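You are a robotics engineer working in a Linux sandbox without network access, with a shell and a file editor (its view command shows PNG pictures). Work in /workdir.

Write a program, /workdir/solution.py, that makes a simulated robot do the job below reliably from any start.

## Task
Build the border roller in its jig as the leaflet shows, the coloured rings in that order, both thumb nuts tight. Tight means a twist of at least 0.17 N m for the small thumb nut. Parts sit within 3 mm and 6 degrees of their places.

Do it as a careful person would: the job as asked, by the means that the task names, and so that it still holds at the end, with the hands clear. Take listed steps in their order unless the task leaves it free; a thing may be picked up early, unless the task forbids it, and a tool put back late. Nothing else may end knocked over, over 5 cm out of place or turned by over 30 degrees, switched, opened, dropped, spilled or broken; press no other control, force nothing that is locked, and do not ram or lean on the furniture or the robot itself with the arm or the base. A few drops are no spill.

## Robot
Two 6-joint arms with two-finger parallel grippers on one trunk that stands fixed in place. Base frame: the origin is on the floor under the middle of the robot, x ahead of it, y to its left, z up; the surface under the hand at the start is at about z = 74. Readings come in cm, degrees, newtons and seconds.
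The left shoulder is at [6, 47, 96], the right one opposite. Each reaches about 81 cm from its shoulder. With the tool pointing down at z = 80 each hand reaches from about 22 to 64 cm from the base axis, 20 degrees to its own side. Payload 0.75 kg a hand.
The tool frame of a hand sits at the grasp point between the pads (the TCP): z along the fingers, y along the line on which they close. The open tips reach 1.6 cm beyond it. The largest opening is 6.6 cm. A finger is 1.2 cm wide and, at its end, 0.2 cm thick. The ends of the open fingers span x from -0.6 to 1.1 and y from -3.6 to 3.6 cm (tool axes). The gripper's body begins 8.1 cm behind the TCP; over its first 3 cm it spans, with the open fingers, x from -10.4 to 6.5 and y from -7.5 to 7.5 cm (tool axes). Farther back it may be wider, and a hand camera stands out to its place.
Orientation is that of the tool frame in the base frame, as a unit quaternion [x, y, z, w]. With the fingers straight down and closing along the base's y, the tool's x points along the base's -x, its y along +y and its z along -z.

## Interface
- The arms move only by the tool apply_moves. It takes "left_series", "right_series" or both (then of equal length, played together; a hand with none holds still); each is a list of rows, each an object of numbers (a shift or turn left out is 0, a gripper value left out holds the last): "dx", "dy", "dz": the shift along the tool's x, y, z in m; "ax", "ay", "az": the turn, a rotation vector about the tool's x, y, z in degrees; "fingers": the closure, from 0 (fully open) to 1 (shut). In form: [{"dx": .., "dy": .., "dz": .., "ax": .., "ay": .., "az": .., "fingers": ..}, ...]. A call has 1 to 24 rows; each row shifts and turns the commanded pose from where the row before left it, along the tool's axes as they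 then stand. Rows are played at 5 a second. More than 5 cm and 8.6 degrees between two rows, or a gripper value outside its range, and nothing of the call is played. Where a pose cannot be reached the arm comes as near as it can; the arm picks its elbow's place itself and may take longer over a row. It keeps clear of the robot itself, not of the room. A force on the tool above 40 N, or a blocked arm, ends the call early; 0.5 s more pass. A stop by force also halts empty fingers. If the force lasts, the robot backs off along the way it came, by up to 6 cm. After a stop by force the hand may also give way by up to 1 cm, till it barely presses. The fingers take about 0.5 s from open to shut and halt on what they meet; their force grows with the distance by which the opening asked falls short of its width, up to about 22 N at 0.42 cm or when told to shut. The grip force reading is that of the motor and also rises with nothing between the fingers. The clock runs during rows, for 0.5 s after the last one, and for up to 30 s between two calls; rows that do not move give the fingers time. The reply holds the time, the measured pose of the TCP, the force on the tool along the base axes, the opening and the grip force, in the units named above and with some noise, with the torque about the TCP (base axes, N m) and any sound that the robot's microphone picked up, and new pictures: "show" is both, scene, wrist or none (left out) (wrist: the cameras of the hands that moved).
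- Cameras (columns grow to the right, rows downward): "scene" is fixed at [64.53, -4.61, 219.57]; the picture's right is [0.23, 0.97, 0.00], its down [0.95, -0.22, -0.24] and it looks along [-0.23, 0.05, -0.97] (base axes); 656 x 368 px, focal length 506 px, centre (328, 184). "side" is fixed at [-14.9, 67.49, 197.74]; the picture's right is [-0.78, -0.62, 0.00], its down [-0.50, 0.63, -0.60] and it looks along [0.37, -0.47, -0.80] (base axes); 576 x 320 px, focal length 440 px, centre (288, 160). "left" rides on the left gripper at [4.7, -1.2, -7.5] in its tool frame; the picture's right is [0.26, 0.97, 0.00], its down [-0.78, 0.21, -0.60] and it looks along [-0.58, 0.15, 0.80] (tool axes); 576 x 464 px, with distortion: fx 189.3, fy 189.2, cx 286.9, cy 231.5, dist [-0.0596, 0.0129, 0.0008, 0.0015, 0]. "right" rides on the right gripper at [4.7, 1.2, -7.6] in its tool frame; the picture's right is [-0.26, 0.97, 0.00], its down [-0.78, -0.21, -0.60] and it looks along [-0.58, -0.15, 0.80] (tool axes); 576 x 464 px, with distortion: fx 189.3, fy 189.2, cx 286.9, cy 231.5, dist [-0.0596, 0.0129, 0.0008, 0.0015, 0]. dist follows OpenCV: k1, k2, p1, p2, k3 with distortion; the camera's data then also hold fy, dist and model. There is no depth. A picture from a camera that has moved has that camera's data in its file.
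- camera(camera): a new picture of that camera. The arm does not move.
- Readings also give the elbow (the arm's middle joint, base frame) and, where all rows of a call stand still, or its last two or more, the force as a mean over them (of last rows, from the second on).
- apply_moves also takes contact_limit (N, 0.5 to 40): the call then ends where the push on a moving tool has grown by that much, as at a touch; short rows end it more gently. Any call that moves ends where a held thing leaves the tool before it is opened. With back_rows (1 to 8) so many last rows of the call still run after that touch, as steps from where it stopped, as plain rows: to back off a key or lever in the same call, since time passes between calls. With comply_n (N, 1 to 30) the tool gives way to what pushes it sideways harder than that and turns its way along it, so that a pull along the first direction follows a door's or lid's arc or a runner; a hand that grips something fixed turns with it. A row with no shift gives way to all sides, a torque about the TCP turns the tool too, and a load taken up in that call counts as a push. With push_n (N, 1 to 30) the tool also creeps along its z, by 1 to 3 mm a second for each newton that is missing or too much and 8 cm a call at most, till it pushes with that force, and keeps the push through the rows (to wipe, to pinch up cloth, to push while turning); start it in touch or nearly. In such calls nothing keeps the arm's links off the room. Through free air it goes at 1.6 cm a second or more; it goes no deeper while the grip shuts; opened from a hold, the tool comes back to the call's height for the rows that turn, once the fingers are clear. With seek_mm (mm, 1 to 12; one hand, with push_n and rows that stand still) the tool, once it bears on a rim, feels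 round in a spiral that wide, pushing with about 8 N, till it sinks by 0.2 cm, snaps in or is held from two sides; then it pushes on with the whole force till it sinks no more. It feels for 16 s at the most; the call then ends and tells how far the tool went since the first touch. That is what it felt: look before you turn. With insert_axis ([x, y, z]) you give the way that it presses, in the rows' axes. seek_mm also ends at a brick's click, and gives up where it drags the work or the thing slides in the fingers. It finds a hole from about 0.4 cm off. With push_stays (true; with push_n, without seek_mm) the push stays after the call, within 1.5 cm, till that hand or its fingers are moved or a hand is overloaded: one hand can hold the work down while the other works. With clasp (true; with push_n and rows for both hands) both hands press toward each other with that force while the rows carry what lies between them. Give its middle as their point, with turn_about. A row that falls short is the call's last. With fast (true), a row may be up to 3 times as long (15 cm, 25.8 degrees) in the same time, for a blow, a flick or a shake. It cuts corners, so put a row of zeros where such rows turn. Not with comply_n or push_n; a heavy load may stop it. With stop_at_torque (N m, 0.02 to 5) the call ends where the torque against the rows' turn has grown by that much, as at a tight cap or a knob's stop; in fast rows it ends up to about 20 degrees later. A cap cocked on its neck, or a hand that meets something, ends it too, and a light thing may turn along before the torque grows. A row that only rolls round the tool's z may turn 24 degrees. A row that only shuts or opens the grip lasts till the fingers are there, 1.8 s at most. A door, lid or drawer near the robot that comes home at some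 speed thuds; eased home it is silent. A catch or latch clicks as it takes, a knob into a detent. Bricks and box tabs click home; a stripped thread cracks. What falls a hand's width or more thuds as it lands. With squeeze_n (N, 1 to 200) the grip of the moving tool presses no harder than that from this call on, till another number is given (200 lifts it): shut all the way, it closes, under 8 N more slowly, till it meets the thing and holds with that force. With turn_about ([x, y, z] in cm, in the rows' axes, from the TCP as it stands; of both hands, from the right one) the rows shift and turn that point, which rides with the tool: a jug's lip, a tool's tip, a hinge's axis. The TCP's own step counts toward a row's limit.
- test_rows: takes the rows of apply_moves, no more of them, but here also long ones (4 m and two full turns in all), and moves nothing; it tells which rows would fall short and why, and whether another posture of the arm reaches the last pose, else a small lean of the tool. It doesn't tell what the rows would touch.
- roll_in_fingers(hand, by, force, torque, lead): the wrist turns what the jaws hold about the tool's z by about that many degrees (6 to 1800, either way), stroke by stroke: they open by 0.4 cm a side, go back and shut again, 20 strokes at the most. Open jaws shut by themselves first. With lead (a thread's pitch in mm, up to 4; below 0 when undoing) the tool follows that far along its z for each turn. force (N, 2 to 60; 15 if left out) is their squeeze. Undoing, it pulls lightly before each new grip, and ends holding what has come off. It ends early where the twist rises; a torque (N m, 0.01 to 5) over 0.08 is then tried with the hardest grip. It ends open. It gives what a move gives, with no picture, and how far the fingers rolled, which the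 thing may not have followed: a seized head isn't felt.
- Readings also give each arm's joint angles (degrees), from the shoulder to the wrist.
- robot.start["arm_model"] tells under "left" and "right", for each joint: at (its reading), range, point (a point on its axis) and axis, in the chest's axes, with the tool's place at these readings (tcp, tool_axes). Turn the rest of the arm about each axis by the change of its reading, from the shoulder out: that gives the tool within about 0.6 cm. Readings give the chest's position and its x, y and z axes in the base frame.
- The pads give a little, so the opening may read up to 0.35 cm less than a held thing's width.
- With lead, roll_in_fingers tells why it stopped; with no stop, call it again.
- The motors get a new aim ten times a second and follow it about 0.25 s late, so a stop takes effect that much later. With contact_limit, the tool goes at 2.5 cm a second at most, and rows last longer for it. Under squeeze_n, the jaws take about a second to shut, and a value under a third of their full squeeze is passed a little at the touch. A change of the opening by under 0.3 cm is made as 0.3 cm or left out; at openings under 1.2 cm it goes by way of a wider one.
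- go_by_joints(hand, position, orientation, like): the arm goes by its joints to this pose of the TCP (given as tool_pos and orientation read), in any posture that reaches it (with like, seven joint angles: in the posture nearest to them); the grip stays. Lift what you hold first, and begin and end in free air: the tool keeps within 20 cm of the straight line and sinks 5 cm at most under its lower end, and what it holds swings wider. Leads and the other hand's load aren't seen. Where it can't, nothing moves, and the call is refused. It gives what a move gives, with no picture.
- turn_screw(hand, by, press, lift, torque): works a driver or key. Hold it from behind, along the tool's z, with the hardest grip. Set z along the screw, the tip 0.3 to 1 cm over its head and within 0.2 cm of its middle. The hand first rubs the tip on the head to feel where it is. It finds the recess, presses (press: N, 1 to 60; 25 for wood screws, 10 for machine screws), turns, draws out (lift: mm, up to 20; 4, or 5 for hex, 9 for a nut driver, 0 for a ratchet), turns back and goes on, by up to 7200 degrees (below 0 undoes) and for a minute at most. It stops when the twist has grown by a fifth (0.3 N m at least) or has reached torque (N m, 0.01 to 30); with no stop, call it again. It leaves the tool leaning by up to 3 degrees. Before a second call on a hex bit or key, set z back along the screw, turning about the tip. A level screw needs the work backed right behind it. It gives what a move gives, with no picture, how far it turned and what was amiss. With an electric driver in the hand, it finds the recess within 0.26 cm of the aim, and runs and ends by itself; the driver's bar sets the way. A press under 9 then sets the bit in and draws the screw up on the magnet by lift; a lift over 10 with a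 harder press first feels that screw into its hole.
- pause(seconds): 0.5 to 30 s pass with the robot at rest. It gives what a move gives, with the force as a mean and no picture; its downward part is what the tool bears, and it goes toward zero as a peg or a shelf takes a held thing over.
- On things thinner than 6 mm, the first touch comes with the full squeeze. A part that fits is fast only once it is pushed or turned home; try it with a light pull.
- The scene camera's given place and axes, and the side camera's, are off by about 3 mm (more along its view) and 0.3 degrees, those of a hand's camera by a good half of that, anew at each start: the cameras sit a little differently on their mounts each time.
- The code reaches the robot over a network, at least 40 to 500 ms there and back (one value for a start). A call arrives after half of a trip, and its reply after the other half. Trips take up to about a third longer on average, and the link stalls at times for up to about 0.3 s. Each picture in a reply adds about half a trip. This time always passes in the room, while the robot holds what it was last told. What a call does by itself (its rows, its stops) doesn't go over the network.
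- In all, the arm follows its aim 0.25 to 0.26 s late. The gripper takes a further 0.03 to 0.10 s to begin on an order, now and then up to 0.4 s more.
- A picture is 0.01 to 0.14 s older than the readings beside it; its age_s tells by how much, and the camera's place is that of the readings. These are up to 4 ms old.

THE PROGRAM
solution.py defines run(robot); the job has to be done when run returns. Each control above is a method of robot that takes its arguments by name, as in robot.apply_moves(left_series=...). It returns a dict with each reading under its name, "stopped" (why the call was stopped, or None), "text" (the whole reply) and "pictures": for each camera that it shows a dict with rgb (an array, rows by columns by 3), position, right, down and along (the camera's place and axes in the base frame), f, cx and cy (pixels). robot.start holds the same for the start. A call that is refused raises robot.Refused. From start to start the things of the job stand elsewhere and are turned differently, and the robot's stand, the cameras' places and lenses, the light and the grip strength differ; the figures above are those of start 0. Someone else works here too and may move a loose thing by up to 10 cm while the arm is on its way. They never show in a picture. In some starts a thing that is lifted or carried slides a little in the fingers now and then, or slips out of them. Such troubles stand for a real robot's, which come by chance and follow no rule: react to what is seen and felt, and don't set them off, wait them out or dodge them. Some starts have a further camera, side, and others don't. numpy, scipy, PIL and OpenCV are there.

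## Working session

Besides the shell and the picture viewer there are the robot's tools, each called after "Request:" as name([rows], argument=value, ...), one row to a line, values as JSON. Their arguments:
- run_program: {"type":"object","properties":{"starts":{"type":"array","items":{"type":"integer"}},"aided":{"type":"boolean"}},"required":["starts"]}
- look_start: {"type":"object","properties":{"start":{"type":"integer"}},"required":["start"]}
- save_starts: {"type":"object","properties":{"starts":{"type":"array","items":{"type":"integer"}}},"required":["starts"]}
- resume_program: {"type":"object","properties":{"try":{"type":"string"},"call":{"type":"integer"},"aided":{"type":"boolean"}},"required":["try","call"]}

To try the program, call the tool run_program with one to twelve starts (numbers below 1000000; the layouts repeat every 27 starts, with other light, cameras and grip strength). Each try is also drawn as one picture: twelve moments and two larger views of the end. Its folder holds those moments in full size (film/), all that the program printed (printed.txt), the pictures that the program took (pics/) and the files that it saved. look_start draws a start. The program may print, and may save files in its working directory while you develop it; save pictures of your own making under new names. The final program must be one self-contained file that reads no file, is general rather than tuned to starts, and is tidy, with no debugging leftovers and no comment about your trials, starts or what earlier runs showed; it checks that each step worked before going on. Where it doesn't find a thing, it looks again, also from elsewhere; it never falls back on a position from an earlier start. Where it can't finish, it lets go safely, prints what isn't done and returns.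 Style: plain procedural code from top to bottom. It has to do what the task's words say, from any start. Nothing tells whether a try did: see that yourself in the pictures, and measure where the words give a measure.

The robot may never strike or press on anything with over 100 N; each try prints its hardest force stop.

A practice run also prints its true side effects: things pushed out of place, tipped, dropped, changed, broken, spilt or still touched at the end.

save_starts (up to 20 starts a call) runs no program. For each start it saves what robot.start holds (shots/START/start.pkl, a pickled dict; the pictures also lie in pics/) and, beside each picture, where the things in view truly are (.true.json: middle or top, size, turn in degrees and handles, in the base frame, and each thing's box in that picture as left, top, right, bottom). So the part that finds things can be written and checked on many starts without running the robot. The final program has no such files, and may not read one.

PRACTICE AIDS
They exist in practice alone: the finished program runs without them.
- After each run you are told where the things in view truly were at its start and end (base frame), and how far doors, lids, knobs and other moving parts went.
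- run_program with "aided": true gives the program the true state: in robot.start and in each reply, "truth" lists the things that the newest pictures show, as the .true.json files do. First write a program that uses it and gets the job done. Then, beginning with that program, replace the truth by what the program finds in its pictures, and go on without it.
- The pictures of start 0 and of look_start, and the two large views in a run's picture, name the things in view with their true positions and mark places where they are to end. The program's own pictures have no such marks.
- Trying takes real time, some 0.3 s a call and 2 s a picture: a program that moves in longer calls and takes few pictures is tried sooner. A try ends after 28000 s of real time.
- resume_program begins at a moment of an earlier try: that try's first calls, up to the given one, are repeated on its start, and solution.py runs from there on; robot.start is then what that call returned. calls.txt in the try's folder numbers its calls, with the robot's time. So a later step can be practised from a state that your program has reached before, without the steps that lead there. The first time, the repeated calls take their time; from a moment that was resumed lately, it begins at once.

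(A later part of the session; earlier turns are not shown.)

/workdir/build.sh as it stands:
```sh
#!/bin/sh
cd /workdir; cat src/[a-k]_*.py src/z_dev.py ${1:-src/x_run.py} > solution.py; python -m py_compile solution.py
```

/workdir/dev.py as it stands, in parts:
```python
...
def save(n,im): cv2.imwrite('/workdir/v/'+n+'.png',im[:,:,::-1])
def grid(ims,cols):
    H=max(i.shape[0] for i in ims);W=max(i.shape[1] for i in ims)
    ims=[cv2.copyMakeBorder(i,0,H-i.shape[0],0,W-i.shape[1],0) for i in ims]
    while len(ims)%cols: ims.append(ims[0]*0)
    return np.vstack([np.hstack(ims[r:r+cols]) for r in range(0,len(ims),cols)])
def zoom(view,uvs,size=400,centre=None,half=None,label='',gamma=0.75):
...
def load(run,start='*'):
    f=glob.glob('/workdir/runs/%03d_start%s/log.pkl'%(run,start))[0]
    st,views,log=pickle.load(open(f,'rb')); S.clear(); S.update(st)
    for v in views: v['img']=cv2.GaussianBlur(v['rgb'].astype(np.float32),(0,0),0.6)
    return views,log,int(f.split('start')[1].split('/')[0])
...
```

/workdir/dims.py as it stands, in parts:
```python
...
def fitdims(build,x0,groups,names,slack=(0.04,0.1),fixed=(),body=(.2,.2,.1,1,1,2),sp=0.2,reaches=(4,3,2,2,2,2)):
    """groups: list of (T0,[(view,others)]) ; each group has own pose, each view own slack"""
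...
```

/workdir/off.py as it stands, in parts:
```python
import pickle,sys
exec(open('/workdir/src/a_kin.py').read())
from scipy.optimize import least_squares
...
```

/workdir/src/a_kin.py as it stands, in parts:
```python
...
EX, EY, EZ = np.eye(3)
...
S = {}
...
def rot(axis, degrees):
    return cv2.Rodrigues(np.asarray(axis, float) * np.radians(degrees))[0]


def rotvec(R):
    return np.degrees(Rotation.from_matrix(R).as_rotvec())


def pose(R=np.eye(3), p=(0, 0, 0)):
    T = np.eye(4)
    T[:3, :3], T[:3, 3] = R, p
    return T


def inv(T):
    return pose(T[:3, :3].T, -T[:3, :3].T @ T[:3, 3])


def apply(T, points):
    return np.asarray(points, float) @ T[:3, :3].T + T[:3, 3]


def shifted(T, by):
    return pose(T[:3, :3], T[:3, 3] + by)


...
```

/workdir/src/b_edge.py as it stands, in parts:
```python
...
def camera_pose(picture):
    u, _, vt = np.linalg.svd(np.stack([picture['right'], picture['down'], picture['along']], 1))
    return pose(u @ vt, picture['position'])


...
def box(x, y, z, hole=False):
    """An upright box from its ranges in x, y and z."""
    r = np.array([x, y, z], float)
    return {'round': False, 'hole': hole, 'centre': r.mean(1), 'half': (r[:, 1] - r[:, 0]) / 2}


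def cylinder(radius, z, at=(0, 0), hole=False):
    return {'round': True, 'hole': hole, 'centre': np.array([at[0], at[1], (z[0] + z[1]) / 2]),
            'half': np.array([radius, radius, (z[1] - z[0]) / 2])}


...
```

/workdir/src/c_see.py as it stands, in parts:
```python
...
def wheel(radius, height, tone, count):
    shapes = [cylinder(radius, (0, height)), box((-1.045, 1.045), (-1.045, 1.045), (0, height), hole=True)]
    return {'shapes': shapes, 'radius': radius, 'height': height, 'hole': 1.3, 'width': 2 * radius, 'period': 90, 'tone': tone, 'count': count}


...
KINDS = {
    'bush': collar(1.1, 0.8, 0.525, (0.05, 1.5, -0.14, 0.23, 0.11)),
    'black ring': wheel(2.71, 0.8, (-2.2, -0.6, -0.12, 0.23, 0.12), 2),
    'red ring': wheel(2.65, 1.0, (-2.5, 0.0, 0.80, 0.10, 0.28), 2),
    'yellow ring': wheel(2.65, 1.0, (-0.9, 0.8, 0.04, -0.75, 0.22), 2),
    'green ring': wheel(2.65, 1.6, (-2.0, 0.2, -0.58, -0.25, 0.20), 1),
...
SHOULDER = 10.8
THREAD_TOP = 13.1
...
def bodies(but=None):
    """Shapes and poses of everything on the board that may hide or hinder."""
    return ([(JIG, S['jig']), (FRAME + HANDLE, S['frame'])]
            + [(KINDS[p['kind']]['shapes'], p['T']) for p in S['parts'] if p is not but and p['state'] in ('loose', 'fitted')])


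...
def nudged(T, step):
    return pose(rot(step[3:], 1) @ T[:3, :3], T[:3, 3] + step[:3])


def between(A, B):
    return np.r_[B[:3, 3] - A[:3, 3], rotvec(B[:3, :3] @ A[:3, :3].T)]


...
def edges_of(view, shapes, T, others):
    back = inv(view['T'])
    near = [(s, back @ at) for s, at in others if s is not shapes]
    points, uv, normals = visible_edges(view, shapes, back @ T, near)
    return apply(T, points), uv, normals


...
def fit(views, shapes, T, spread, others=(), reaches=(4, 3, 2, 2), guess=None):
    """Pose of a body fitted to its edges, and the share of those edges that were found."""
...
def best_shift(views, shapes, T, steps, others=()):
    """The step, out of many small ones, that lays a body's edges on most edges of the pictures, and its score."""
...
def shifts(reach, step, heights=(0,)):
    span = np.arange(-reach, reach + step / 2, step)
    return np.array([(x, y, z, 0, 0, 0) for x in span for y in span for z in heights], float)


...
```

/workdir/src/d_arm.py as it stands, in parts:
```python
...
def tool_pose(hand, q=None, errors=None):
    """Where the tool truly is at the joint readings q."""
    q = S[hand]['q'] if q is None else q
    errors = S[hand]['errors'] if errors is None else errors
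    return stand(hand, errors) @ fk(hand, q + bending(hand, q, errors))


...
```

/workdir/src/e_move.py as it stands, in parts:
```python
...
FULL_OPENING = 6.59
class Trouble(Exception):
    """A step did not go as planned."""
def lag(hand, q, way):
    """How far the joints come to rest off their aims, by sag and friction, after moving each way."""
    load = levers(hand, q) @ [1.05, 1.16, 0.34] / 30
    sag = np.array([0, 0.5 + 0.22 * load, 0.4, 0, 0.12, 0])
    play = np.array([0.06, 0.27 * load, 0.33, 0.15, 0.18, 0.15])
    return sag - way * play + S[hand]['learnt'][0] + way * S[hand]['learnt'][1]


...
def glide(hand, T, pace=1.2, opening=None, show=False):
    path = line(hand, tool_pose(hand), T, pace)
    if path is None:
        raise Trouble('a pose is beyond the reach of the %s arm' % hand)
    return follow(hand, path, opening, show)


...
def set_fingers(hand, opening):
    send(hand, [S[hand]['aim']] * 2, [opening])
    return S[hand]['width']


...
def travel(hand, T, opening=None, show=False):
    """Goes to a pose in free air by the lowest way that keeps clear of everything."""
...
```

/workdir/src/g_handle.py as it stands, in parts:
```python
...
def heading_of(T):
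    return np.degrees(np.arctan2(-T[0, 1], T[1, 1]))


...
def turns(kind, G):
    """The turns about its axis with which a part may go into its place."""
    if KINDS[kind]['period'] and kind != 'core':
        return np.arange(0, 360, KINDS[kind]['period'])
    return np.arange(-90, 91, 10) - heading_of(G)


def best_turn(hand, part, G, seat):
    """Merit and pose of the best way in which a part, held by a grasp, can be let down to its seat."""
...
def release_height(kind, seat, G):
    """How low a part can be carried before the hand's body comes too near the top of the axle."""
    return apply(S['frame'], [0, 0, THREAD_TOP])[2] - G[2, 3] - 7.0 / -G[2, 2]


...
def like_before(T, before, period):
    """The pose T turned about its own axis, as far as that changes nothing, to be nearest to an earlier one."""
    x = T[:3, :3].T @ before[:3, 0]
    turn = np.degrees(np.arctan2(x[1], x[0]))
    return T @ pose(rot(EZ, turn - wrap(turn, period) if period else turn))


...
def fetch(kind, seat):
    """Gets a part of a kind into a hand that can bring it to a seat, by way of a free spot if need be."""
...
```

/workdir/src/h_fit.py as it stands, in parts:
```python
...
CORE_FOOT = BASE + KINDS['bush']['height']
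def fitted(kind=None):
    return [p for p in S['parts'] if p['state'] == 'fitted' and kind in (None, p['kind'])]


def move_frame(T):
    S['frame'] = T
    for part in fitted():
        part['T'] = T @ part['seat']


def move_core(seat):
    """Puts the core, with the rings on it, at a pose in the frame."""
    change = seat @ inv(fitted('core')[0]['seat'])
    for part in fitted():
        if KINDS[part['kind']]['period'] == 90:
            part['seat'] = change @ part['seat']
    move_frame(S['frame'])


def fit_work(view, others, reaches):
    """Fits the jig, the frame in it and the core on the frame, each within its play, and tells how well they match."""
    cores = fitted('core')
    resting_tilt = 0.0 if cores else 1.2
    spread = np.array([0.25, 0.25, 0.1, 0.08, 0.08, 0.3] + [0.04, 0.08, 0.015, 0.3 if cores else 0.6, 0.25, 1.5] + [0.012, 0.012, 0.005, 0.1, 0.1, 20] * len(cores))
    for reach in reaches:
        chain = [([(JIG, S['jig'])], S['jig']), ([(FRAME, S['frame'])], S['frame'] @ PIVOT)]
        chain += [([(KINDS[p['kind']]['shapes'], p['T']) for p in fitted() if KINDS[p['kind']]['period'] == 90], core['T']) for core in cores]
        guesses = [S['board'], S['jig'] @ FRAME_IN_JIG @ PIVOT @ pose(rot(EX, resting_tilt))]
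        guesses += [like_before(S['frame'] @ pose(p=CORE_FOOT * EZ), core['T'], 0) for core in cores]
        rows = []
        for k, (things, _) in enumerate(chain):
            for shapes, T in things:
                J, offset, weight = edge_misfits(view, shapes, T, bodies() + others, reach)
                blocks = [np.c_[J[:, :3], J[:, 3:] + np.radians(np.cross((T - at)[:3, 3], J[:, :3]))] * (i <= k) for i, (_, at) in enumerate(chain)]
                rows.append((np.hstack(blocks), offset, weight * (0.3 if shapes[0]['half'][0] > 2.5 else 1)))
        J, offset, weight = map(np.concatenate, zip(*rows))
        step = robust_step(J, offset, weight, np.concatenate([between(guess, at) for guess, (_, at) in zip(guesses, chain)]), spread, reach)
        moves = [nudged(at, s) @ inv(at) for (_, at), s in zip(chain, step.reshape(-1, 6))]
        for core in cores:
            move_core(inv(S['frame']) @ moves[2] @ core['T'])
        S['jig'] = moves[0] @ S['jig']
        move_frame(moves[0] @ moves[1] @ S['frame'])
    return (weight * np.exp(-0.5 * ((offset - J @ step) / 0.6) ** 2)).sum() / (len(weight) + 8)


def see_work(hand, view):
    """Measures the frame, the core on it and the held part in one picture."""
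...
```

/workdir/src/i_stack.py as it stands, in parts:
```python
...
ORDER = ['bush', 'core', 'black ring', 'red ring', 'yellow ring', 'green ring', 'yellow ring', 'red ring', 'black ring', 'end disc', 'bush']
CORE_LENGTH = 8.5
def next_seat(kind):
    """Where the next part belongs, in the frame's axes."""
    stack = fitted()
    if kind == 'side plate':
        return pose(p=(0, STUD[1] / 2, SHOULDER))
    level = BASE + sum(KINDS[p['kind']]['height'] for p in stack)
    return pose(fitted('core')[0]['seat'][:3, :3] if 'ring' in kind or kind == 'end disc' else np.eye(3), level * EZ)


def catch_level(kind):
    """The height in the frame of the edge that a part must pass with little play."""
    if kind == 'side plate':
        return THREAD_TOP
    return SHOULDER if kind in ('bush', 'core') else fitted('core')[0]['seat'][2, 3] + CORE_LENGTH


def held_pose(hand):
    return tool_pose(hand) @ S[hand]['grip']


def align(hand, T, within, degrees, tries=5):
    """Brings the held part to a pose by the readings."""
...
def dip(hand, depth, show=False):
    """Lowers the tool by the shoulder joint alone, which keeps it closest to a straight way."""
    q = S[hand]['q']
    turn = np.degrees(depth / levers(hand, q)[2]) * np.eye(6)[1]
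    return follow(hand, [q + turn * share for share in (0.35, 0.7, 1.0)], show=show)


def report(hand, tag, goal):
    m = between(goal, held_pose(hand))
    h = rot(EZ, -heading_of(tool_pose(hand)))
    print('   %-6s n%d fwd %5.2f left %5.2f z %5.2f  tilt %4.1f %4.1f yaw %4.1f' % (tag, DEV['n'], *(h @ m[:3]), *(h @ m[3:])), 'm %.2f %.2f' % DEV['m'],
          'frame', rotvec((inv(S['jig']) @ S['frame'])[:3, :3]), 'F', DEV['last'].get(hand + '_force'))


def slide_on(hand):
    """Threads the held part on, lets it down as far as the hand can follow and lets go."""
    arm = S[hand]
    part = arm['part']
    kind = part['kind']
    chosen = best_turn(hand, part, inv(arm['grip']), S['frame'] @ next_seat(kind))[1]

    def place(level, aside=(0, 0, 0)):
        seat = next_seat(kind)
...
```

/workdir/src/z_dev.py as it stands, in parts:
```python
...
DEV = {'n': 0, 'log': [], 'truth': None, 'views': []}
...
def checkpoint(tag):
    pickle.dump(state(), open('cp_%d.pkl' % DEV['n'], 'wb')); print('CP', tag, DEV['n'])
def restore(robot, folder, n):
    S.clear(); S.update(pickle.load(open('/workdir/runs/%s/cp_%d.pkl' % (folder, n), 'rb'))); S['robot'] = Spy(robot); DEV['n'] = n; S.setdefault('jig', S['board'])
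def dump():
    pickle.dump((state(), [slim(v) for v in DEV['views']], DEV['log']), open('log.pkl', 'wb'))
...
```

```bash
cd /workdir && python - <<'E'
p='src/h_fit.py'; s=open(p).read()
s=s.replace("0.3 if cores else 0.6, 0.25, 1.5]","0.15 if cores else 0.6, 0.15, 1.5]")
open(p,'w').write(s)
p='src/i_stack.py'; s=open(p).read()
i=s.index('def slide_on')
s=s[:i]+'''def target(hand, level):
    """The pose of the held part when it is right over its seat at a height in the frame."""
    kind = S[hand]['part']['kind']
    seat = next_seat(kind)
    seat[2, 3] = level
    return like_before(S['frame'] @ seat, S[hand]['chosen'], KINDS[kind]['period'] * (kind != 'core'))


def carry(hand, level, show=False):
    return glide(hand, target(hand, level) @ inv(S[hand]['grip']), 0.5, show=show)


def level_of(hand):
    """The height of the held part's foot in the jig."""
    return apply(inv(S['jig']), held_pose(hand)[:3, 3])[2]


def peck(hand, edge, aside):
    """Lowers the held part lightly on the edge that it has to pass and tells whether it went by."""
    arm = S[hand]
    align(hand, nudged(target(hand, edge + 0.2), aside), 0.04, 0.8, 6)
    report(hand, 'hover', target(hand, edge))
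    arm['touching'] = True
    dip(hand, level_of(hand) - edge + 0.45)
    report(hand, 'dip', target(hand, edge))
    if 0.1 < edge - level_of(hand) < 0.5:
        dip(hand, 0.4)
        report(hand, 'dip2', target(hand, edge))
    if edge - level_of(hand) > 0.4:
        return True
    arm['way'][1] = 0
    dip(hand, level_of(hand) - edge - 0.4)
    arm['touching'] = False
    return False


def thread_on(hand):
    """Measures and pecks in turn till the held part has passed the edge where it may catch."""
    arm = S[hand]
    kind = arm['part']['kind']
    edge = catch_level(kind)
    see_work(hand, travel(hand, target(hand, THREAD_TOP + 1.0) @ inv(arm['grip']), show=True))
    report(hand, 'over', target(hand, edge))
    if edge < THREAD_TOP:
        align(hand, target(hand, THREAD_TOP + 0.4), 0.08, 1.5, 4)
    sight = edge + (2.6 if edge < SHOULDER else 0.5)
    chance = np.random.default_rng(0)
    for attempt in range(30):
        if attempt % 2 == 0:
            see_work(hand, carry(hand, sight, show=True))
            report(hand, 'sight', target(hand, edge))
        doubt = min(attempt / 8, 1) * np.array([0.05, 0.05, 0, 0, 0, 1.0])
        if peck(hand, edge, chance.normal(size=6) * doubt):
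            return attempt + 1
    raise Trouble('the %s does not go on' % kind)


def slide_on(hand):
    """Threads the held part on, lets it down as far as the hand can follow and lets go."""
    arm = S[hand]
    part = arm['part']
    kind, seat = part['kind'], next_seat(part['kind'])
    arm['chosen'] = best_turn(hand, part, inv(arm['grip']), S['frame'] @ seat)[1]
    pecks = thread_on(hand)
    low = max(release_height(kind, seat, inv(arm['grip'])) - S['frame'][2, 3], seat[2, 3] + 0.15)
    if low < level_of(hand) - 0.2:
        carry(hand, low)
        report(hand, 'low', target(hand, low))
    at = inv(S['frame']) @ held_pose(hand)
    set_fingers(hand, min(KINDS[kind]['width'] + 1.0, FULL_OPENING))
    arm.update(part=None, touching=False)
    part.update(state='fitted', seat=seat if KINDS[kind]['period'] and kind != 'core' else like_before(seat, at, 0))
    move_frame(S['frame'])
    view = glide(hand, shifted(tool_pose(hand), (THREAD_TOP + 1.5 - at[2, 3]) * EZ), show=True)
    see_work(hand, view)
    T, score = best_shift([view], KINDS[kind]['shapes'], part['T'], shifts(0.0, 0.1, np.arange(-1, 1, 0.05)), bodies(part))
    print('DONE', kind, 'pecks', pecks, 'seat %.2f %.2f' % (between(part['T'], T)[2], score))
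'''
s=s.replace("""    return pose(fitted('core')[0]['seat'][:3, :3] if 'ring' in kind or kind == 'end disc' else np.eye(3), level * EZ)""",
"""    if KINDS[kind]['period'] and kind != 'core':
        return fitted('core')[0]['seat'] @ pose(p=(level - CORE_FOOT) * EZ)
    return pose(p=level * EZ)""")
s=s.replace("""    return SHOULDER if kind in ('bush', 'core') else fitted('core')[0]['seat'][2, 3] + CORE_LENGTH""","""    return SHOULDER if kind in ('bush', 'core') else CORE_FOOT + CORE_LENGTH""")
s=s.replace("""          'frame', rotvec((inv(S['jig']) @ S['frame'])[:3, :3]), 'F', DEV['last'].get(hand + '_force'))""","""          'fr', rotvec((inv(S['jig']) @ S['frame'])[:3, :3]).round(1), 'Fz', DEV['last'].get(hand + '_force')[2])""")
s=s.replace("    arm['way'][1] = 0\n","")
s=s.replace("""    dip(hand, level_of(hand) - edge - 0.4)
    arm['touching'] = False""","""    dip(hand, level_of(hand) - edge - 0.4 - pressed(hand))
    arm['touching'] = False""")
s=s.replace("def peck(",'''def pressed(hand):
    """How much deeper the arm is told to go than it has come."""
    arm = S[hand]
    return max(tool_pose(hand)[2, 3] - tool_pose(hand, arm['aim'] + lag(hand, arm['q'], arm['way']))[2, 3], 0)


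def peck(''')
s=s.replace(" - 0.4 - pressed(hand))"," - 0.4)")
i=s.index('def pressed'); j=s.index('def peck(')
s=s[:i]+s[j:]
open(p,'w').write(s)
E
cat > src/x_run.py <<'E'
def run(robot):
    restore(robot, '014_start6', 147)
    try:
        slide_on('left')
        for kind in ORDER[4:] + ['side plate']:
            hand = fetch(kind, S['frame'] @ next_seat(kind))
            checkpoint('holding ' + kind)
            slide_on(hand)
        checkpoint('plate on')
    finally:
        dump()
E
./build.sh
```

```text
(no output)
```

Request:
resume_program(try="014_start6", call=147)

```text
start 6: the program crashed; ended at 329 s after 33 calls; force stops 0; side effects: br ring5 is still touched; picture: runs/016_start6/film.png
truly, at the start (base frame, cm): white bush middle [33.8, 5.0, 75.3], turned -169.0 degrees; square core middle [57.6, 11.3, 79.1], turned -177.0 degrees; black bar ring middle [46.8, 34.2, 75.3], turned -174.0 degrees; red dot ring middle [48.4, -20.5, 75.4], turned -13.0 degrees; yellow diamond ring middle [30.7, 21.4, 75.4], turned 145.0 degrees; green leaf ring middle [35.1, -38.7, 75.7], turned 67.0 degrees; yellow diamond ring middle [57.4, 23.2, 75.4], turned -62.0 degrees; red dot ring middle [44.5, 12.5, 75.4], turned -25.0 degrees; black bar ring middle [34.2, -14.0, 75.3], turned 143.0 degrees; end disc middle [44.2, -34.3, 75.3], turned 133.0 degrees; white bush middle [34.2, -1.9, 75.3], turned -163.0 degrees; blue side plate middle [55.5, -26.5, 76.0], turned -90.0 degrees; small thumb nut middle [59.0, -14.1, 75.6], turned 48.0 degrees; small thumb nut middle [55.9, -19.2, 75.6], turned 88.0 degrees; blue roller frame middle [49.5, -4.6, 81.4], turned -90.0 degrees; roller work board middle [46.0, -1.0, 76.0], turned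 -90.0 degrees
truly, at the end (base frame, cm): white bush middle [33.8, 5.0, 75.3], turned -170.0 degrees; square core middle [49.4, 3.3, 80.5], turned -140.0 degrees; black bar ring middle [49.3, 3.3, 77.1], turned 41.0 degrees; red dot ring middle [48.4, -20.5, 75.4], turned -13.0 degrees; yellow diamond ring middle [30.7, 21.4, 75.4], turned 145.0 degrees; green leaf ring middle [35.1, -38.7, 75.7], turned 67.0 degrees; yellow diamond ring middle [57.4, 23.2, 75.4], turned -62.0 degrees; red dot ring middle [49.2, 3.6, 87.7], turned -139.0 degrees; black bar ring middle [34.2, -14.0, 75.3], turned 143.0 degrees; end disc middle [44.2, -34.3, 75.3], turned 133.0 degrees; blue side plate middle [55.5, -26.5, 76.0], turned -90.0 degrees; small thumb nut middle [59.0, -14.1, 75.6], turned 48.0 degrees; small thumb nut middle [55.9, -19.2, 75.6], turned 88.0 degrees; blue roller frame middle [49.5, -4.4, 81.5], turned -90.0 degrees; roller work board middle [46.0, -1.0, 76.0], turned -90.0 degrees; border roller leaflet middle [75.5, -5.9, 87.3], turned -96.0 degrees
w -0.2 m 0.53 0.60 fr [-0.3  0.1  0.8] Fz -3.0
   dip    n166 fwd  0.08 left  0.06 z -0.01  tilt -0.0 -0.2 yaw -0.2 m 0.53 0.60 fr [-0.3  0.1  0.8] Fz 3.2
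   sight  n168 fwd -0.13 left -0.03 z  2.34  tilt  0.2  0.1 yaw -1.8 m 0.50 0.63 fr [-0.3  0.1  0.9] Fz -3.5
   hover  n169 fwd -0.02 left -0.04 z  0.23  tilt -0.2  0.2 yaw -0.1 m 0.50 0.63 fr [-0.3  0.1  0.9] Fz 2.8
   dip    n170 fwd  0.04 left -0.01 z  0.01  tilt -0.1 -0.0 yaw  0.1 m 0.50 0.63 fr [-0.3  0.1  0.9] Fz 6.7
   hover  n177 fwd -0.01 left -0.05 z  0.22  tilt -0.3  0.2 yaw  0.1 m 0.50 0.63 fr [-0.3  0.1  0.9] Fz -2.5
   dip    n178 fwd  0.03 left  0.10 z -0.00  tilt -0.3 -0.2 yaw  0.5 m 0.50 0.63 fr [-0.3  0.1  0.9] Fz 6.8
   sight  n180 fwd -236648229.48 left 267525465.43 z -1042622.60  tilt -0.0  0.1 yaw 91.5 m 0.37 0.62 fr [-0.   0.2  0.5] Fz -3.6
Traceback (most recent call last):
  File "solution.py", line 1344, in run
    slide_on('left')
    ~~~~~~~~^^^^^^^^
  File "solution.py", line 1300, in slide_on
    pecks = thread_on(hand)
  File "solution.py", line 1289, in thread_on
    if peck(hand, edge, chance.normal(size=6) * doubt):
       ~~~~^^^^^^^^^^^^^^^^^^^^^^^^^^^^^^^^^^^^^^^^^^^
  File "solution.py", line 1258, in peck
    align(hand, nudged(target(hand, edge + 0.2), aside), 0.04, 0.8, 6)
    ~~~~~^^^^^^^^^^^^^^^^^^^^^^^^^^^^^^^^^^^^^^^^^^^^^^^^^^^^^^^^^^^^^
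  File "solution.py", line 1216, in align
    glide(hand, T @ inv(S[hand]['grip']))
    ~~~~~^^^^^^^^^^^^^^^^^^^^^^^^^^^^^^^^
  File "solution.py", line 724, in glide
    path = line(hand, tool_pose(hand), T, pace)
  File "solution.py", line 711, in line
    step = between(A, B)
  File "solution.py", line 346, in between
    return np.r_[B[:3, 3] - A[:3, 3], rotvec(B[:3, :3] @ A[:3, :3].T)]
                                      ~~~~~~^^^^^^^^^^^^^^^^^^^^^^^^^
  File "solution.py", line 23, in rotvec
    return np.degrees(Rotation.from_matrix(R).as_rotvec())
                      ~~~~~~~~~~~~~~~~~~~~^^^
  File "scipy/spatial/transform/_rotation.pyx", line 1143, in scipy.spatial.transform._rotation.Rotation.from_matrix
ValueError: Non-positive determinant (left-handed or null coordinate frame) in rotation matrix 0: [[-5.08e+08  3.03e+08 -1.47e+08]
 [-8.07e+08  4.81e+08 -2.33e+08]
 [ 2.38e+08 -1.42e+08  6.86e+07]].
```

```bash
cd /workdir && python - <<'E'
p='src/a_kin.py'; s=open(p).read()
s=s.replace("""    return pose(T[:3, :3].T, -T[:3, :3].T @ T[:3, 3])
""","""    return np.linalg.inv(T)


def squared(T):
    \"\"\"The pose T with its axes made exactly square to each other.\"\"\"
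    u, _, vt = np.linalg.svd(T[:3, :3])
    return pose(u @ vt, T[:3, 3])
""")
open(p,'w').write(s)
p='src/b_edge.py'; s=open(p).read()
s=s.replace("""    u, _, vt = np.linalg.svd(np.stack([picture['right'], picture['down'], picture['along']], 1))
    return pose(u @ vt, picture['position'])""","""    return squared(pose(np.stack([picture['right'], picture['down'], picture['along']], 1), picture['position']))""")
open(p,'w').write(s)
p='src/h_fit.py'; s=open(p).read()
s=s.replace("    S['frame'] = T\n","    S['frame'] = squared(T)\n").replace("part['seat'] = change @ part['seat']","part['seat'] = squared(change @ part['seat'])")
open(p,'w').write(s)
E
cut -c1-150 runs/016_start6/printed.txt | head -20
cat > t22.py <<'E'
exec(open('dev.py').read())
DEV={}
for run in map(int,sys.argv[1:]):
  V,log,s=load(run)
  for v in V:
    S.clear(); S.update(pickle.loads(pickle.dumps(v['S']))); hand=v['hand']; arm=S[hand]
    if not arm['part'] or arm['part']['kind']!='red ring': continue
    S['frame']=squared(S['frame']); S['jig']=squared(S['jig'])
    for p in fitted(): p['seat']=squared(p['seat'])
    move_frame(S['frame'])
    tool=tool_pose(hand,v['q']); 
    if 'G0' not in DEV: DEV['G0']=arm['grip']
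    T,m=fit([v],KINDS['red ring']['shapes'],tool@DEV['G0'],(0.15,0.15,0.15,2,2,2),bodies(),(4,3,2,2))
    d=between(tool@DEV['G0'],T); h=rot(EZ,-heading_of(tool))
    print(run,v['n'],'%.2f'%m,h@d[:3],h@d[3:],'mid',apply(T,[0,0,0.5])-apply(fitted('core')[0]['T'],[0,0,4.25]))
E
python t22.py 14 16
```

```text
   over   n149 fwd  0.11 left -0.16 z  4.19  tilt -0.1  0.2 yaw -1.9 m 0.54 0.61 fr [-0.3  0.1  1. ] Fz 2.1
   sight  n153 fwd -0.08 left -0.00 z  2.75  tilt  0.5  0.2 yaw  1.0 m 0.53 0.60 fr [-0.3  0.1  0.8] Fz 2.6
   hover  n159 fwd  0.08 left -0.00 z  0.19  tilt -0.0 -0.2 yaw -0.2 m 0.53 0.60 fr [-0.3  0.1  0.8] Fz -3.0
   dip    n160 fwd  0.01 left -0.02 z  0.08  tilt -0.2 -0.2 yaw  0.2 m 0.53 0.60 fr [-0.3  0.1  0.8] Fz 6.7
   hover  n165 fwd -0.00 left  0.02 z  0.29  tilt  0.0 -0.1 yaw -0.2 m 0.53 0.60 fr [-0.3  0.1  0.8] Fz -3.0
   dip    n166 fwd  0.08 left  0.06 z -0.01  tilt -0.0 -0.2 yaw -0.2 m 0.53 0.60 fr [-0.3  0.1  0.8] Fz 3.2
   sight  n168 fwd -0.13 left -0.03 z  2.34  tilt  0.2  0.1 yaw -1.8 m 0.50 0.63 fr [-0.3  0.1  0.9] Fz -3.5
   hover  n169 fwd -0.02 left -0.04 z  0.23  tilt -0.2  0.2 yaw -0.1 m 0.50 0.63 fr [-0.3  0.1  0.9] Fz 2.8
   dip    n170 fwd  0.04 left -0.01 z  0.01  tilt -0.1 -0.0 yaw  0.1 m 0.50 0.63 fr [-0.3  0.1  0.9] Fz 6.7
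   hover  n177 fwd -0.01 left -0.05 z  0.22  tilt -0.3  0.2 yaw  0.1 m 0.50 0.63 fr [-0.3  0.1  0.9] Fz -2.5
   dip    n178 fwd  0.03 left  0.10 z -0.00  tilt -0.3 -0.2 yaw  0.5 m 0.50 0.63 fr [-0.3  0.1  0.9] Fz 6.8
   sight  n180 fwd -236648229.48 left 267525465.43 z -1042622.60  tilt -0.0  0.1 yaw 91.5 m 0.37 0.62 fr [-0.   0.2  0.5] Fz -3.6
Traceback (most recent call last):
  File "solution.py", line 1344, in run
    slide_on('left')
    ~~~~~~~~^^^^^^^^
14 147 0.70 [ 0.15  0.09 -0.03] [-0.76 -0.61 -0.04] mid [-4.59  9.5  -2.13]
14 149 0.60 [ 0.26  0.05 -0.08] [-0.9  -0.68  0.1 ] mid [-0.13 -0.17  8.92]
14 154 0.60 [ 0.21  0.04 -0.04] [-0.74 -0.46 -0.28] mid [ 0.09 -0.13  8.62]
14 159 0.58 [ 0.17  0.06 -0.04] [-0.73 -0.4   0.56] mid [-0.03 -0.07  5.31]
14 166 0.57 [ 0.21  0.07 -0.  ] [-1.15 -0.39  0.12] mid [-0.05  0.04  4.71]
14 167 0.56 [ 0.18  0.07 -0.02] [-1.24 -0.38  0.29] mid [-0.18  0.15  4.84]
14 169 0.55 [ 0.19  0.05 -0.02] [-0.92 -0.49  0.16] mid [-0.07 -0.04  4.6 ]
14 170 0.58 [ 0.19  0.08 -0.01] [-0.98 -0.51  0.26] mid [-0.02 -0.15  5.05]
14 177 0.58 [0.19 0.07 0.  ] [-1.27 -0.37 -0.08] mid [0.   0.01 4.78]
14 178 0.60 [0.24 0.02 0.01] [-1.2  -0.54 -0.2 ] mid [-0.01 -0.02  5.31]
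14 180 0.57 [0.17 0.04 0.  ] [-1.31 -0.06 -0.18] mid [-0.03  0.14  4.8 ]
14 181 0.60 [ 0.17  0.03 -0.02] [-1.23 -0.32  0.04] mid [-0.02  0.12  5.32]
14 186 0.59 [ 0.19  0.06 -0.02] [-1.36 -0.36  0.07] mid [ 0.1  -0.09  4.58]
14 187 0.67 [-0.04 -0.02  0.11] [-1.07  0.66  1.08] mid [-0.08  0.12 -1.8 ]
16 149 0.60 [ 0.22  0.06 -0.07] [-1.01 -0.62  0.17] mid [-0.13 -0.09  8.91]
16 153 0.61 [ 0.19  0.06 -0.02] [-0.98 -0.34  0.03] mid [-0.    0.11  7.43]
16 168 0.63 [ 0.24  0.08 -0.05] [-0.59 -0.55 -0.05] mid [-0.05  0.15  7.16]
16 180 0.62 [ 0.22  0.05 -0.06] [-0.81 -0.41 -0.07] mid [-0.02  0.08  7.18]
```

```bash
cd /workdir && cat dims.py; cat > oh.py <<'E'
exec(open('dev.py').read())
# oh.py run size half n... : overlay of held fit
DEV={}
V,log,s=load(int(sys.argv[1])); size,half=int(sys.argv[2]),int(sys.argv[3])
ims=[]
for n in sys.argv[4:]:
    plain=n.endswith('p'); n=int(n.rstrip('p'))
    v=[v for v in V if v['n']==n][0]; S.clear(); S.update(pickle.loads(pickle.dumps(v['S']))); hand=v['hand']; arm=S[hand]
    sh=KINDS[arm['part']['kind']]['shapes']
    T,m=fit([v],sh,tool_pose(hand,v['q'])@arm['grip'],(0.15,0.15,0.15,2,2,2),bodies(),(4,3,2,2))
    uv=edges_of(v,sh,T,bodies())[1]
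    ims.append(zoom(v,[] if plain else [uv],size,(uv.min(0)+uv.max(0))/2,half,n,0.55))
save('a',grid(ims,min(len(ims),1600//size)))
E
python oh.py 14 780 62 154p 154 125p 125
```

```text
exec(open('dev.py').read())
def fitdims(build,x0,groups,names,slack=(0.04,0.1),fixed=(),body=(.2,.2,.1,1,1,2),sp=0.2,reaches=(4,3,2,2,2,2)):
    """groups: list of (T0,[(view,others)]) ; each group has own pose, each view own slack"""
    x0=np.array(x0,float); x=x0.copy(); n=len(x)
    Ts=[g[0] for g in groups]; items=[(gi,v,o) for gi,g in enumerate(groups) for v,o in g[1]]
    sl=np.zeros((len(items),6)); N=n+6*len(Ts)+6*len(items)
    spread=np.r_[[1e-4 if i in fixed else sp for i in range(n)],list(body)*len(Ts),([slack[0]]*3+[slack[1]]*3)*len(items)]
    for reach in reaches:
        sh=build(x); rows=[]
        for k,(gi,v,o) in enumerate(items):
            T=nudged(Ts[gi],sl[k]); W,uv,nr=edges_of(v,sh,T,o)
            if len(uv)<4: continue
            P=apply(inv(T),W); off,w=find_edges(v,uv,nr,reach); J=slopes(v,W,uv,nr,T[:3,3])
            def dist(s):
                r=(P-s['centre'])/s['half']
                if s['round']: return np.abs(np.hypot(r[:,0],r[:,1])-1)+np.maximum(np.abs(r[:,2])-1,0)
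                a=np.sort(np.abs(r),1); return np.abs(a[:,2]-1)+np.abs(a[:,1]-1)
            own=np.argmin([dist(s) for s in sh],0)
            C=lambda sh:np.array([s['centre'] for s in sh])[own]; H=lambda sh:np.array([s['half'] for s in sh])[own]
            rel=(P-C(sh))/H(sh); row=np.zeros((len(P),N))
            for i in range(n):
                s2=build(x+0.01*np.eye(n)[i]); row[:,i]=(((C(s2)+rel*H(s2)-P)@T[:3,:3].T)*J[:,:3]).sum(1)/0.01
            row[:,n+6*gi:][:,:6]=J; row[:,n+6*(len(Ts)+k):][:,:6]=J
            rows.append((row,off,w))
        J,off,w=map(np.concatenate,zip(*rows))
        gone=np.concatenate([x-x0]+[between(g[0],T) for g,T in zip(groups,Ts)]+list(sl))
        st=robust_step(J,off,w,gone,spread,reach); x+=st[:n]
        Ts=[nudged(T,s) for T,s in zip(Ts,st[n:].reshape(-1,6))]; sl+=st[n:].reshape(-1,6)[len(Ts):]
    r=off-J@st; cov=np.linalg.inv(J.T*(4*w/(1+(r/.5)**2))@J+np.diag(1/spread**2))
    print({a:(round(float(b),3),round(float(c),3)) for a,b,c in zip(names,x,np.sqrt(np.diag(cov)))},'match',round((w*np.exp(-.5*(r/.6)**2)).mean(),3))
    return x,[(v,edges_of(v,build(x),nudged(Ts[gi],sl[k]),o)[1]) for k,(gi,v,o) in enumerate(items)],Ts
frame=lambda x:[box((-x[0],x[0]),(x[1],x[2]),(0,x[3])),box((-x[0],x[0]),(x[2],x[4]),(0,x[5])),cylinder(x[6],(x[5],x[10])),cylinder(x[7],(x[10],x[8])),cylinder(x[7],(x[3],x[8]),(0,x[9]))]
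FN=['hx','p0','p1','H','end','base','rod','thr','top','stud','sh']
```

View /workdir/v/a.png

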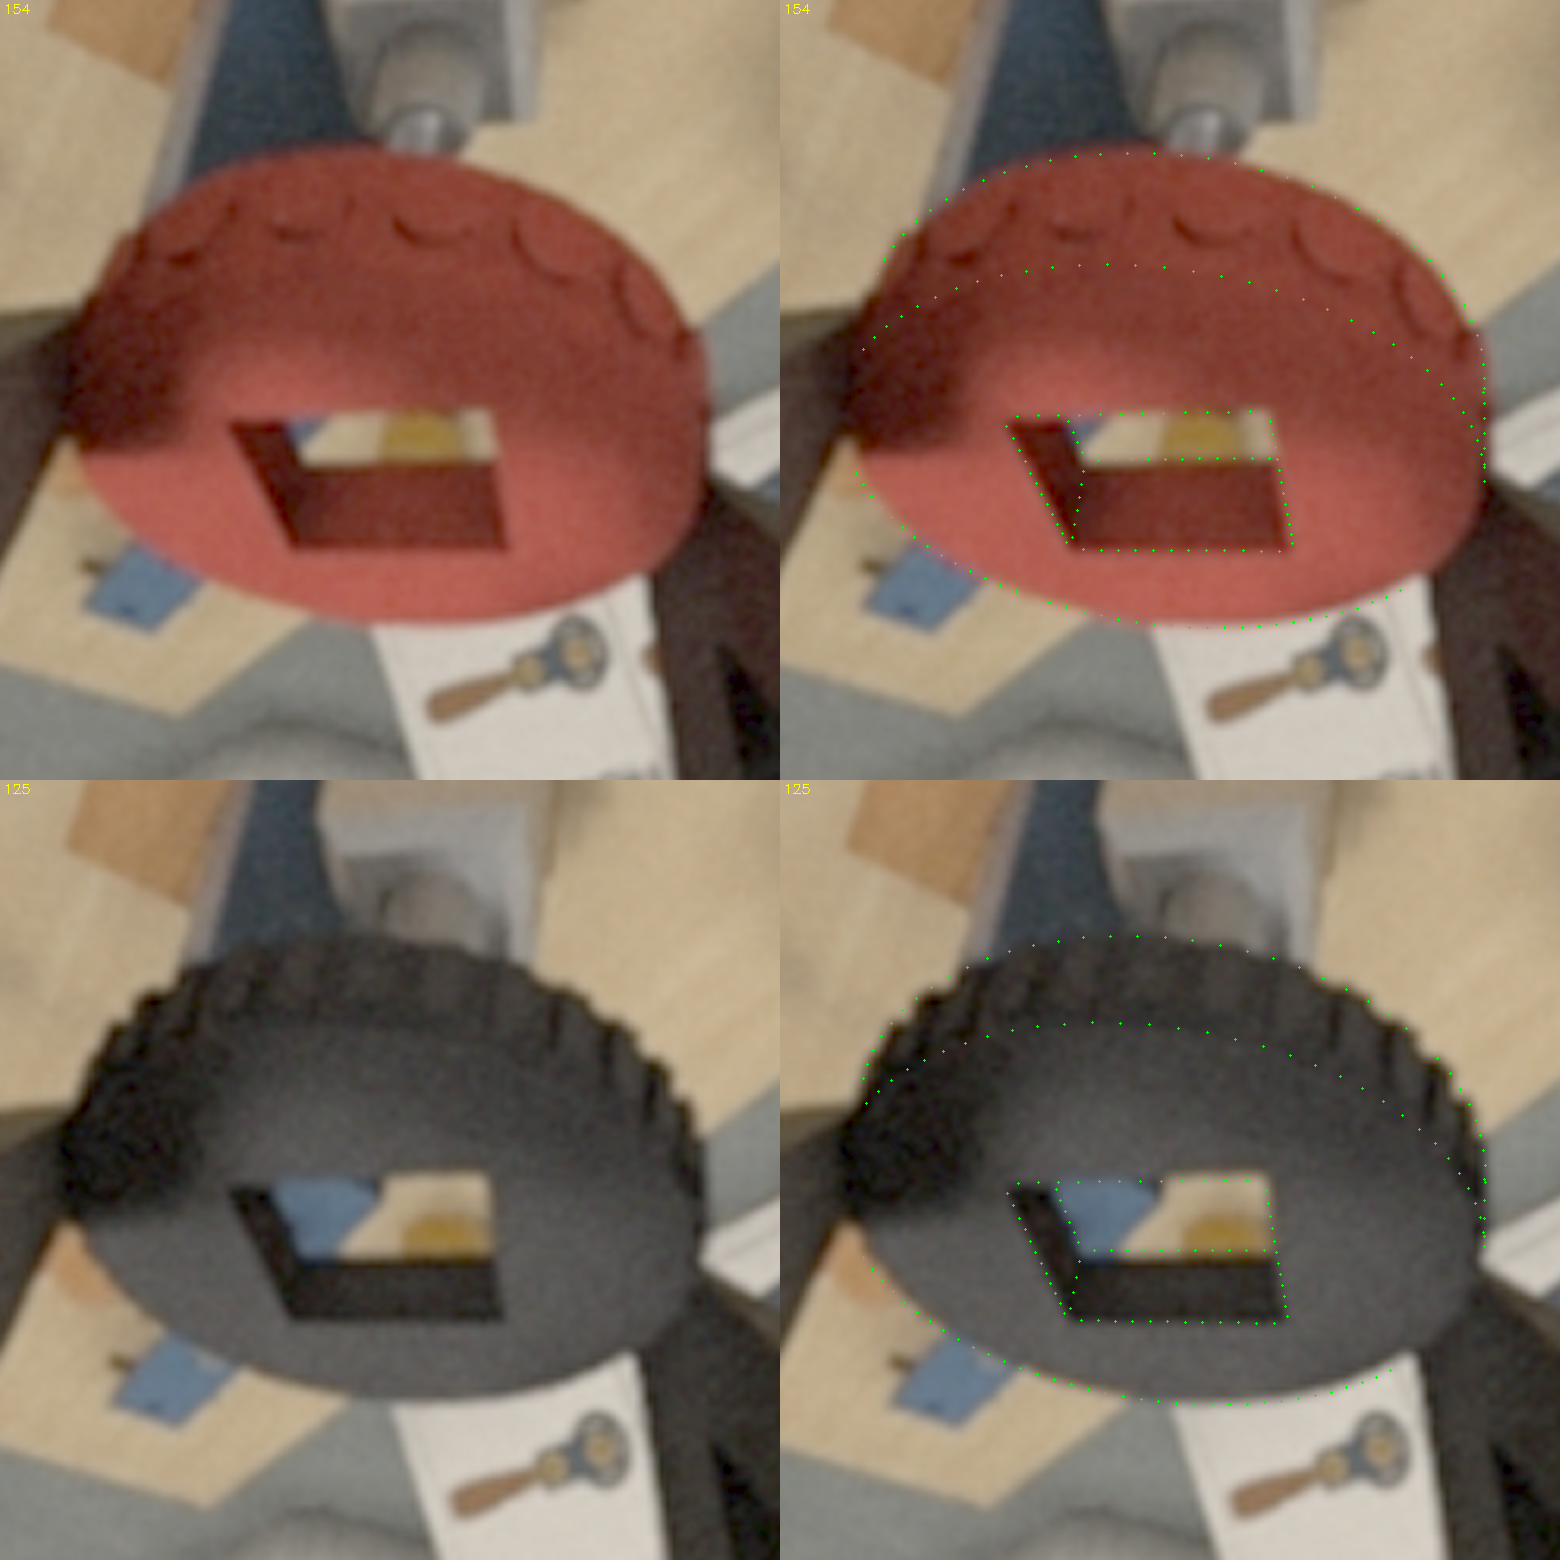

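```bash
cd /workdir && cat > t23.py <<'E'
exec(open('dims.py').read())
ring=lambda x:[cylinder(x[0],(0,x[1])),box((-x[2],x[2]),(-x[2],x[2]),(0,x[1]),hole=True)]
V,log,s=load(14)
for kind in ('black ring','red ring'):
    info=KINDS[kind]
    held=[v for v in V if v['S']['left']['part'] and v['S']['left']['part']['kind']==kind]
    n0=held[0]['n']; pre=[v for v in V if v['n']<n0][-2:]
    S.clear(); S.update(held[0]['S']); part=S['left']['part']
    T0=part['T']; print(kind,[v['n'] for v in pre],T0[:3,3]-S['board'][:3,3])
    x0=[info['radius'],info['height'],1.045]
    g1=(T0,[(v,[]) for v in pre])
    x,_,Ts=fitdims(ring,x0,[g1],['R','H','hole'],slack=(0.015,0.05),body=(.3,.3,.2,.3,.3,2)); print(' board only',between(T0,Ts[0]))
    gs=[]
    for v in held[:4]:
        gs.append((tool_pose('left',v['q'])@held[0]['S']['left']['grip'],[(v,[])]))
    x,_,Ts=fitdims(ring,x0,gs[:3],['R','H','hole'],slack=(0.001,0.005),body=(.001,.001,.001,1,1,2)); print(' held at pre-grasp pose',[between(g[0],T) for g,T in zip(gs,Ts)])
    for R in (2.55,2.6,2.65):
        x,_,Ts=fitdims(ring,[R]+x0[1:],gs[:3],['R','H','hole'],slack=(0.001,0.005),fixed=(0,),body=(.3,.3,.3,2,2,2)); print(' held R fixed',[rot(EZ,-heading_of(tool_pose('left',g[1][0][0]['q'])))@between(g[0],T).reshape(2,3).T for g,T in zip(gs,Ts)][1].T.ravel())
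E
python t23.py
```

```text
black ring [107, 108] [ 0.99 35.34 -0.02]
{'R': (2.697, 0.022), 'H': (0.816, 0.013), 'hole': (1.065, 0.01)} match 0.625
 board only [-0.   -0.04  0.02 -0.76  0.25 -0.21]
{'R': (2.565, 0.004), 'H': (0.863, 0.003), 'hole': (1.019, 0.004)} match 0.504
 held at pre-grasp pose [array([-0.  ,  0.  , -0.  ,  0.88, -2.35, -0.04]), array([ 0.  ,  0.  , -0.  , -0.46,  0.52, -1.24]), array([-0.  , -0.  ,  0.  , -0.25,  0.17, -0.02])]
{'R': (2.55, 0.0), 'H': (0.739, 0.006), 'hole': (1.0, 0.004)} match 0.621
 held R fixed [-0.18 -0.    0.22 -0.44 -0.3  -0.12]
{'R': (2.6, 0.0), 'H': (0.75, 0.006), 'hole': (1.019, 0.004)} match 0.633
 held R fixed [-0.03  0.02  0.12 -0.41 -0.23 -0.03]
{'R': (2.65, 0.0), 'H': (0.762, 0.007), 'hole': (1.037, 0.004)} match 0.635
 held R fixed [ 0.12  0.04  0.01 -0.39 -0.2  -0.05]
red ring [139, 140] [-1.39 13.69 -0.06]
{'R': (2.628, 0.022), 'H': (0.996, 0.013), 'hole': (1.035, 0.01)} match 0.689
 board only [-0.07 -0.07  0.07 -0.14  0.02 -0.24]
{'R': (2.516, 0.004), 'H': (1.087, 0.003), 'hole': (1.006, 0.004)} match 0.577
 held at pre-grasp pose [array([-0.  ,  0.  , -0.  ,  0.38, -2.53, -0.07]), array([ 0.  , -0.  ,  0.  , -1.08,  0.85, -0.73]), array([ 0.  , -0.  ,  0.  , -0.74,  0.67, -0.81])]
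{'R': (2.55, 0.0), 'H': (1.004, 0.007), 'hole': (1.009, 0.004)} match 0.665
 held R fixed [ 0.03  0.01  0.06 -1.14 -1.08 -0.02]
{'R': (2.6, 0.0), 'H': (1.012, 0.007), 'hole': (1.028, 0.004)} match 0.668
 held R fixed [ 0.17  0.03 -0.04 -1.05 -1.05 -0.1 ]
{'R': (2.65, 0.0), 'H': (1.025, 0.007), 'hole': (1.046, 0.004)} match 0.673
 held R fixed [ 0.32  0.06 -0.15 -1.   -1.03 -0.06]
```

```bash
cd /workdir && python - <<'E'
p='src/c_see.py'; s=open(p).read()
s=s.replace("(-1.045, 1.045), (-1.045, 1.045)","(-1.03, 1.03), (-1.03, 1.03)").replace("wheel(2.65,","wheel(2.6,").replace("wheel(2.71,","wheel(2.65,")
open(p,'w').write(s)
p='src/i_stack.py'; s=open(p).read()
s=s.replace("""        doubt = min(attempt / 8, 1) * np.array([0.05, 0.05, 0, 0, 0, 1.0])
        if peck(hand, edge, chance.normal(size=6) * doubt):""","""        ahead, left, turn = chance.normal(size=3) * min(attempt / 5, 1) * [0.08, 0.03, 0.8]
        if peck(hand, edge, np.r_[rot(EZ, heading_of(tool_pose(hand))) @ [ahead + 0.05, left, 0], 0, 0, turn]):""")
s=s.replace("if attempt % 2 == 0:","if True:")
open(p,'w').write(s)
E
./build.sh
```

```text
(no output)
```

Request:
resume_program(try="014_start6", call=147, aided=true)

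```text
start 6: the program crashed; ended at 1161 s after 641 calls; force stops 0; side effects: br ring6 is still touched; picture: runs/017_start6/film.png
truly, at the start (base frame, cm): white bush middle [33.8, 5.0, 75.3], turned -169.0 degrees; square core middle [57.6, 11.3, 79.1], turned -177.0 degrees; black bar ring middle [46.8, 34.2, 75.3], turned -174.0 degrees; red dot ring middle [48.4, -20.5, 75.4], turned -13.0 degrees; yellow diamond ring middle [30.7, 21.4, 75.4], turned 145.0 degrees; green leaf ring middle [35.1, -38.7, 75.7], turned 67.0 degrees; yellow diamond ring middle [57.4, 23.2, 75.4], turned -62.0 degrees; red dot ring middle [44.5, 12.5, 75.4], turned -25.0 degrees; black bar ring middle [34.2, -14.0, 75.3], turned 143.0 degrees; end disc middle [44.2, -34.3, 75.3], turned 133.0 degrees; white bush middle [34.2, -1.9, 75.3], turned -163.0 degrees; blue side plate middle [55.5, -26.5, 76.0], turned -90.0 degrees; small thumb nut middle [59.0, -14.1, 75.6], turned 48.0 degrees; small thumb nut middle [55.9, -19.2, 75.6], turned 88.0 degrees; blue roller frame middle [49.5, -4.6, 81.4], turned -90.0 degrees; roller work board middle [46.0, -1.0, 76.0], turned -90.0 degrees
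truly, at the end (base frame, cm): white bush middle [33.8, 5.0, 75.3], turned -170.0 degrees; square core middle [49.3, 3.2, 80.5], turned -138.0 degrees; black bar ring middle [49.3, 3.2, 77.1], turned 42.0 degrees; red dot ring middle [49.3, 3.2, 82.6], turned -48.0 degrees; yellow diamond ring middle [49.3, 3.2, 81.6], turned 41.0 degrees; green leaf ring middle [49.3, 3.3, 80.3], turned 132.0 degrees; yellow diamond ring middle [49.3, 3.2, 79.0], turned -139.0 degrees; red dot ring middle [49.3, 3.2, 78.0], turned -138.0 degrees; black bar ring middle [49.1, 3.0, 87.5], turned -137.0 degrees; end disc middle [44.2, -34.3, 75.3], turned 133.0 degrees; blue side plate middle [55.5, -26.5, 76.0], turned -90.0 degrees; small thumb nut middle [59.0, -14.1, 75.6], turned 48.0 degrees; small thumb nut middle [55.9, -19.2, 75.6], turned 88.0 degrees; blue roller frame middle [49.6, -4.4, 81.5], turned -88.0 degrees; roller work board middle [46.0, -1.0, 76.0], turned -90.0 degrees; border roller leaflet middle [75.5, -5.9, 87.3], turned -96.0 degrees
tilt  0.3 -0.1 yaw -0.8 m 0.37 0.69 fr [ 0. -0.  2.] Fz 4.4
   sight  n759 fwd  0.01 left  0.04 z  3.22  tilt  0.1 -0.2 yaw -11.6 m 0.35 0.68 fr [ 0.1 -0.2  1.9] Fz -3.5
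   hover  n765 fwd -0.15 left  0.20 z  0.00  tilt  0.4  0.0 yaw  1.4 m 0.35 0.68 fr [ 0.1 -0.2  1.9] Fz 1.4
   dip    n766 fwd -0.15 left  0.18 z -0.01  tilt  0.3  0.2 yaw  1.5 m 0.35 0.68 fr [ 0.1 -0.2  1.9] Fz 3.3
   sight  n768 fwd -0.11 left  0.02 z  2.73  tilt -1.1 -0.0 yaw 12.5 m 0.39 0.68 fr [0.1 0.3 2.1] Fz -3.0
   hover  n774 fwd -0.05 left  0.02 z -0.09  tilt  0.1  0.2 yaw -0.1 m 0.39 0.68 fr [0.1 0.3 2.1] Fz -3.2
   dip    n775 fwd -0.00 left  0.00 z -0.23  tilt  0.2  0.1 yaw -0.1 m 0.39 0.68 fr [0.1 0.3 2.1] Fz 4.0
   dip2   n776 fwd  0.04 left -0.06 z -0.38  tilt  0.0  0.1 yaw -0.1 m 0.39 0.68 fr [0.1 0.3 2.1] Fz 5.3
   sight  n778 fwd -0.04 left  0.13 z  2.39  tilt  1.3  0.3 yaw -0.4 m 0.37 0.69 fr [ 0.  -0.2  1.8] Fz -4.3
   hover  n784 fwd  0.35 left -0.05 z  0.39  tilt -0.2 -0.2 yaw  0.6 m 0.37 0.69 fr [ 0.  -0.2  1.8] Fz -2.3
   dip    n785 fwd  0.30 left -0.08 z -0.21  tilt -0.2 -0.1 yaw  0.5 m 0.37 0.69 fr [ 0.  -0.2  1.8] Fz 3.6
   dip2   n786 fwd  0.34 left -0.11 z -0.27  tilt -0.0 -0.1 yaw  0.2 m 0.37 0.69 fr [ 0.  -0.2  1.8] Fz 10.5
   sight  n788 fwd -0.20 left  0.14 z  2.29  tilt  0.2  0.5 yaw -28.1 m 0.36 0.68 fr [ 0.  -0.1  1.6] Fz -3.4
Traceback (most recent call last):
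  File "solution.py", line 1353, in run
    slide_on(hand)
    ~~~~~~~~^^^^^^
  File "solution.py", line 1305, in slide_on
    pecks = thread_on(hand)
  File "solution.py", line 1294, in thread_on
    if peck(hand, edge, np.r_[rot(EZ, heading_of(tool_pose(hand))) @ [ahead + 0.05, left, 0], 0, 0, turn]):
       ~~~~^^^^^^^^^^^^^^^^^^^^^^^^^^^^^^^^^^^^^^^^^^^^^^^^^^^^^^^^^^^^^^^^^^^^^^^^^^^^^^^^^^^^^^^^^^^^^^^
  File "solution.py", line 1263, in peck
    align(hand, nudged(target(hand, edge + 0.2), aside), 0.04, 0.8, 6)
    ~~~~~^^^^^^^^^^^^^^^^^^^^^^^^^^^^^^^^^^^^^^^^^^^^^^^^^^^^^^^^^^^^^
  File "solution.py", line 1221, in align
    glide(hand, T @ inv(S[hand]['grip']))
    ~~~~~^^^^^^^^^^^^^^^^^^^^^^^^^^^^^^^^
  File "solution.py", line 731, in glide
    raise Trouble('a pose is beyond the reach of the %s arm' % hand)
<run_path>.Trouble: a pose is beyond the reach of the right arm
```

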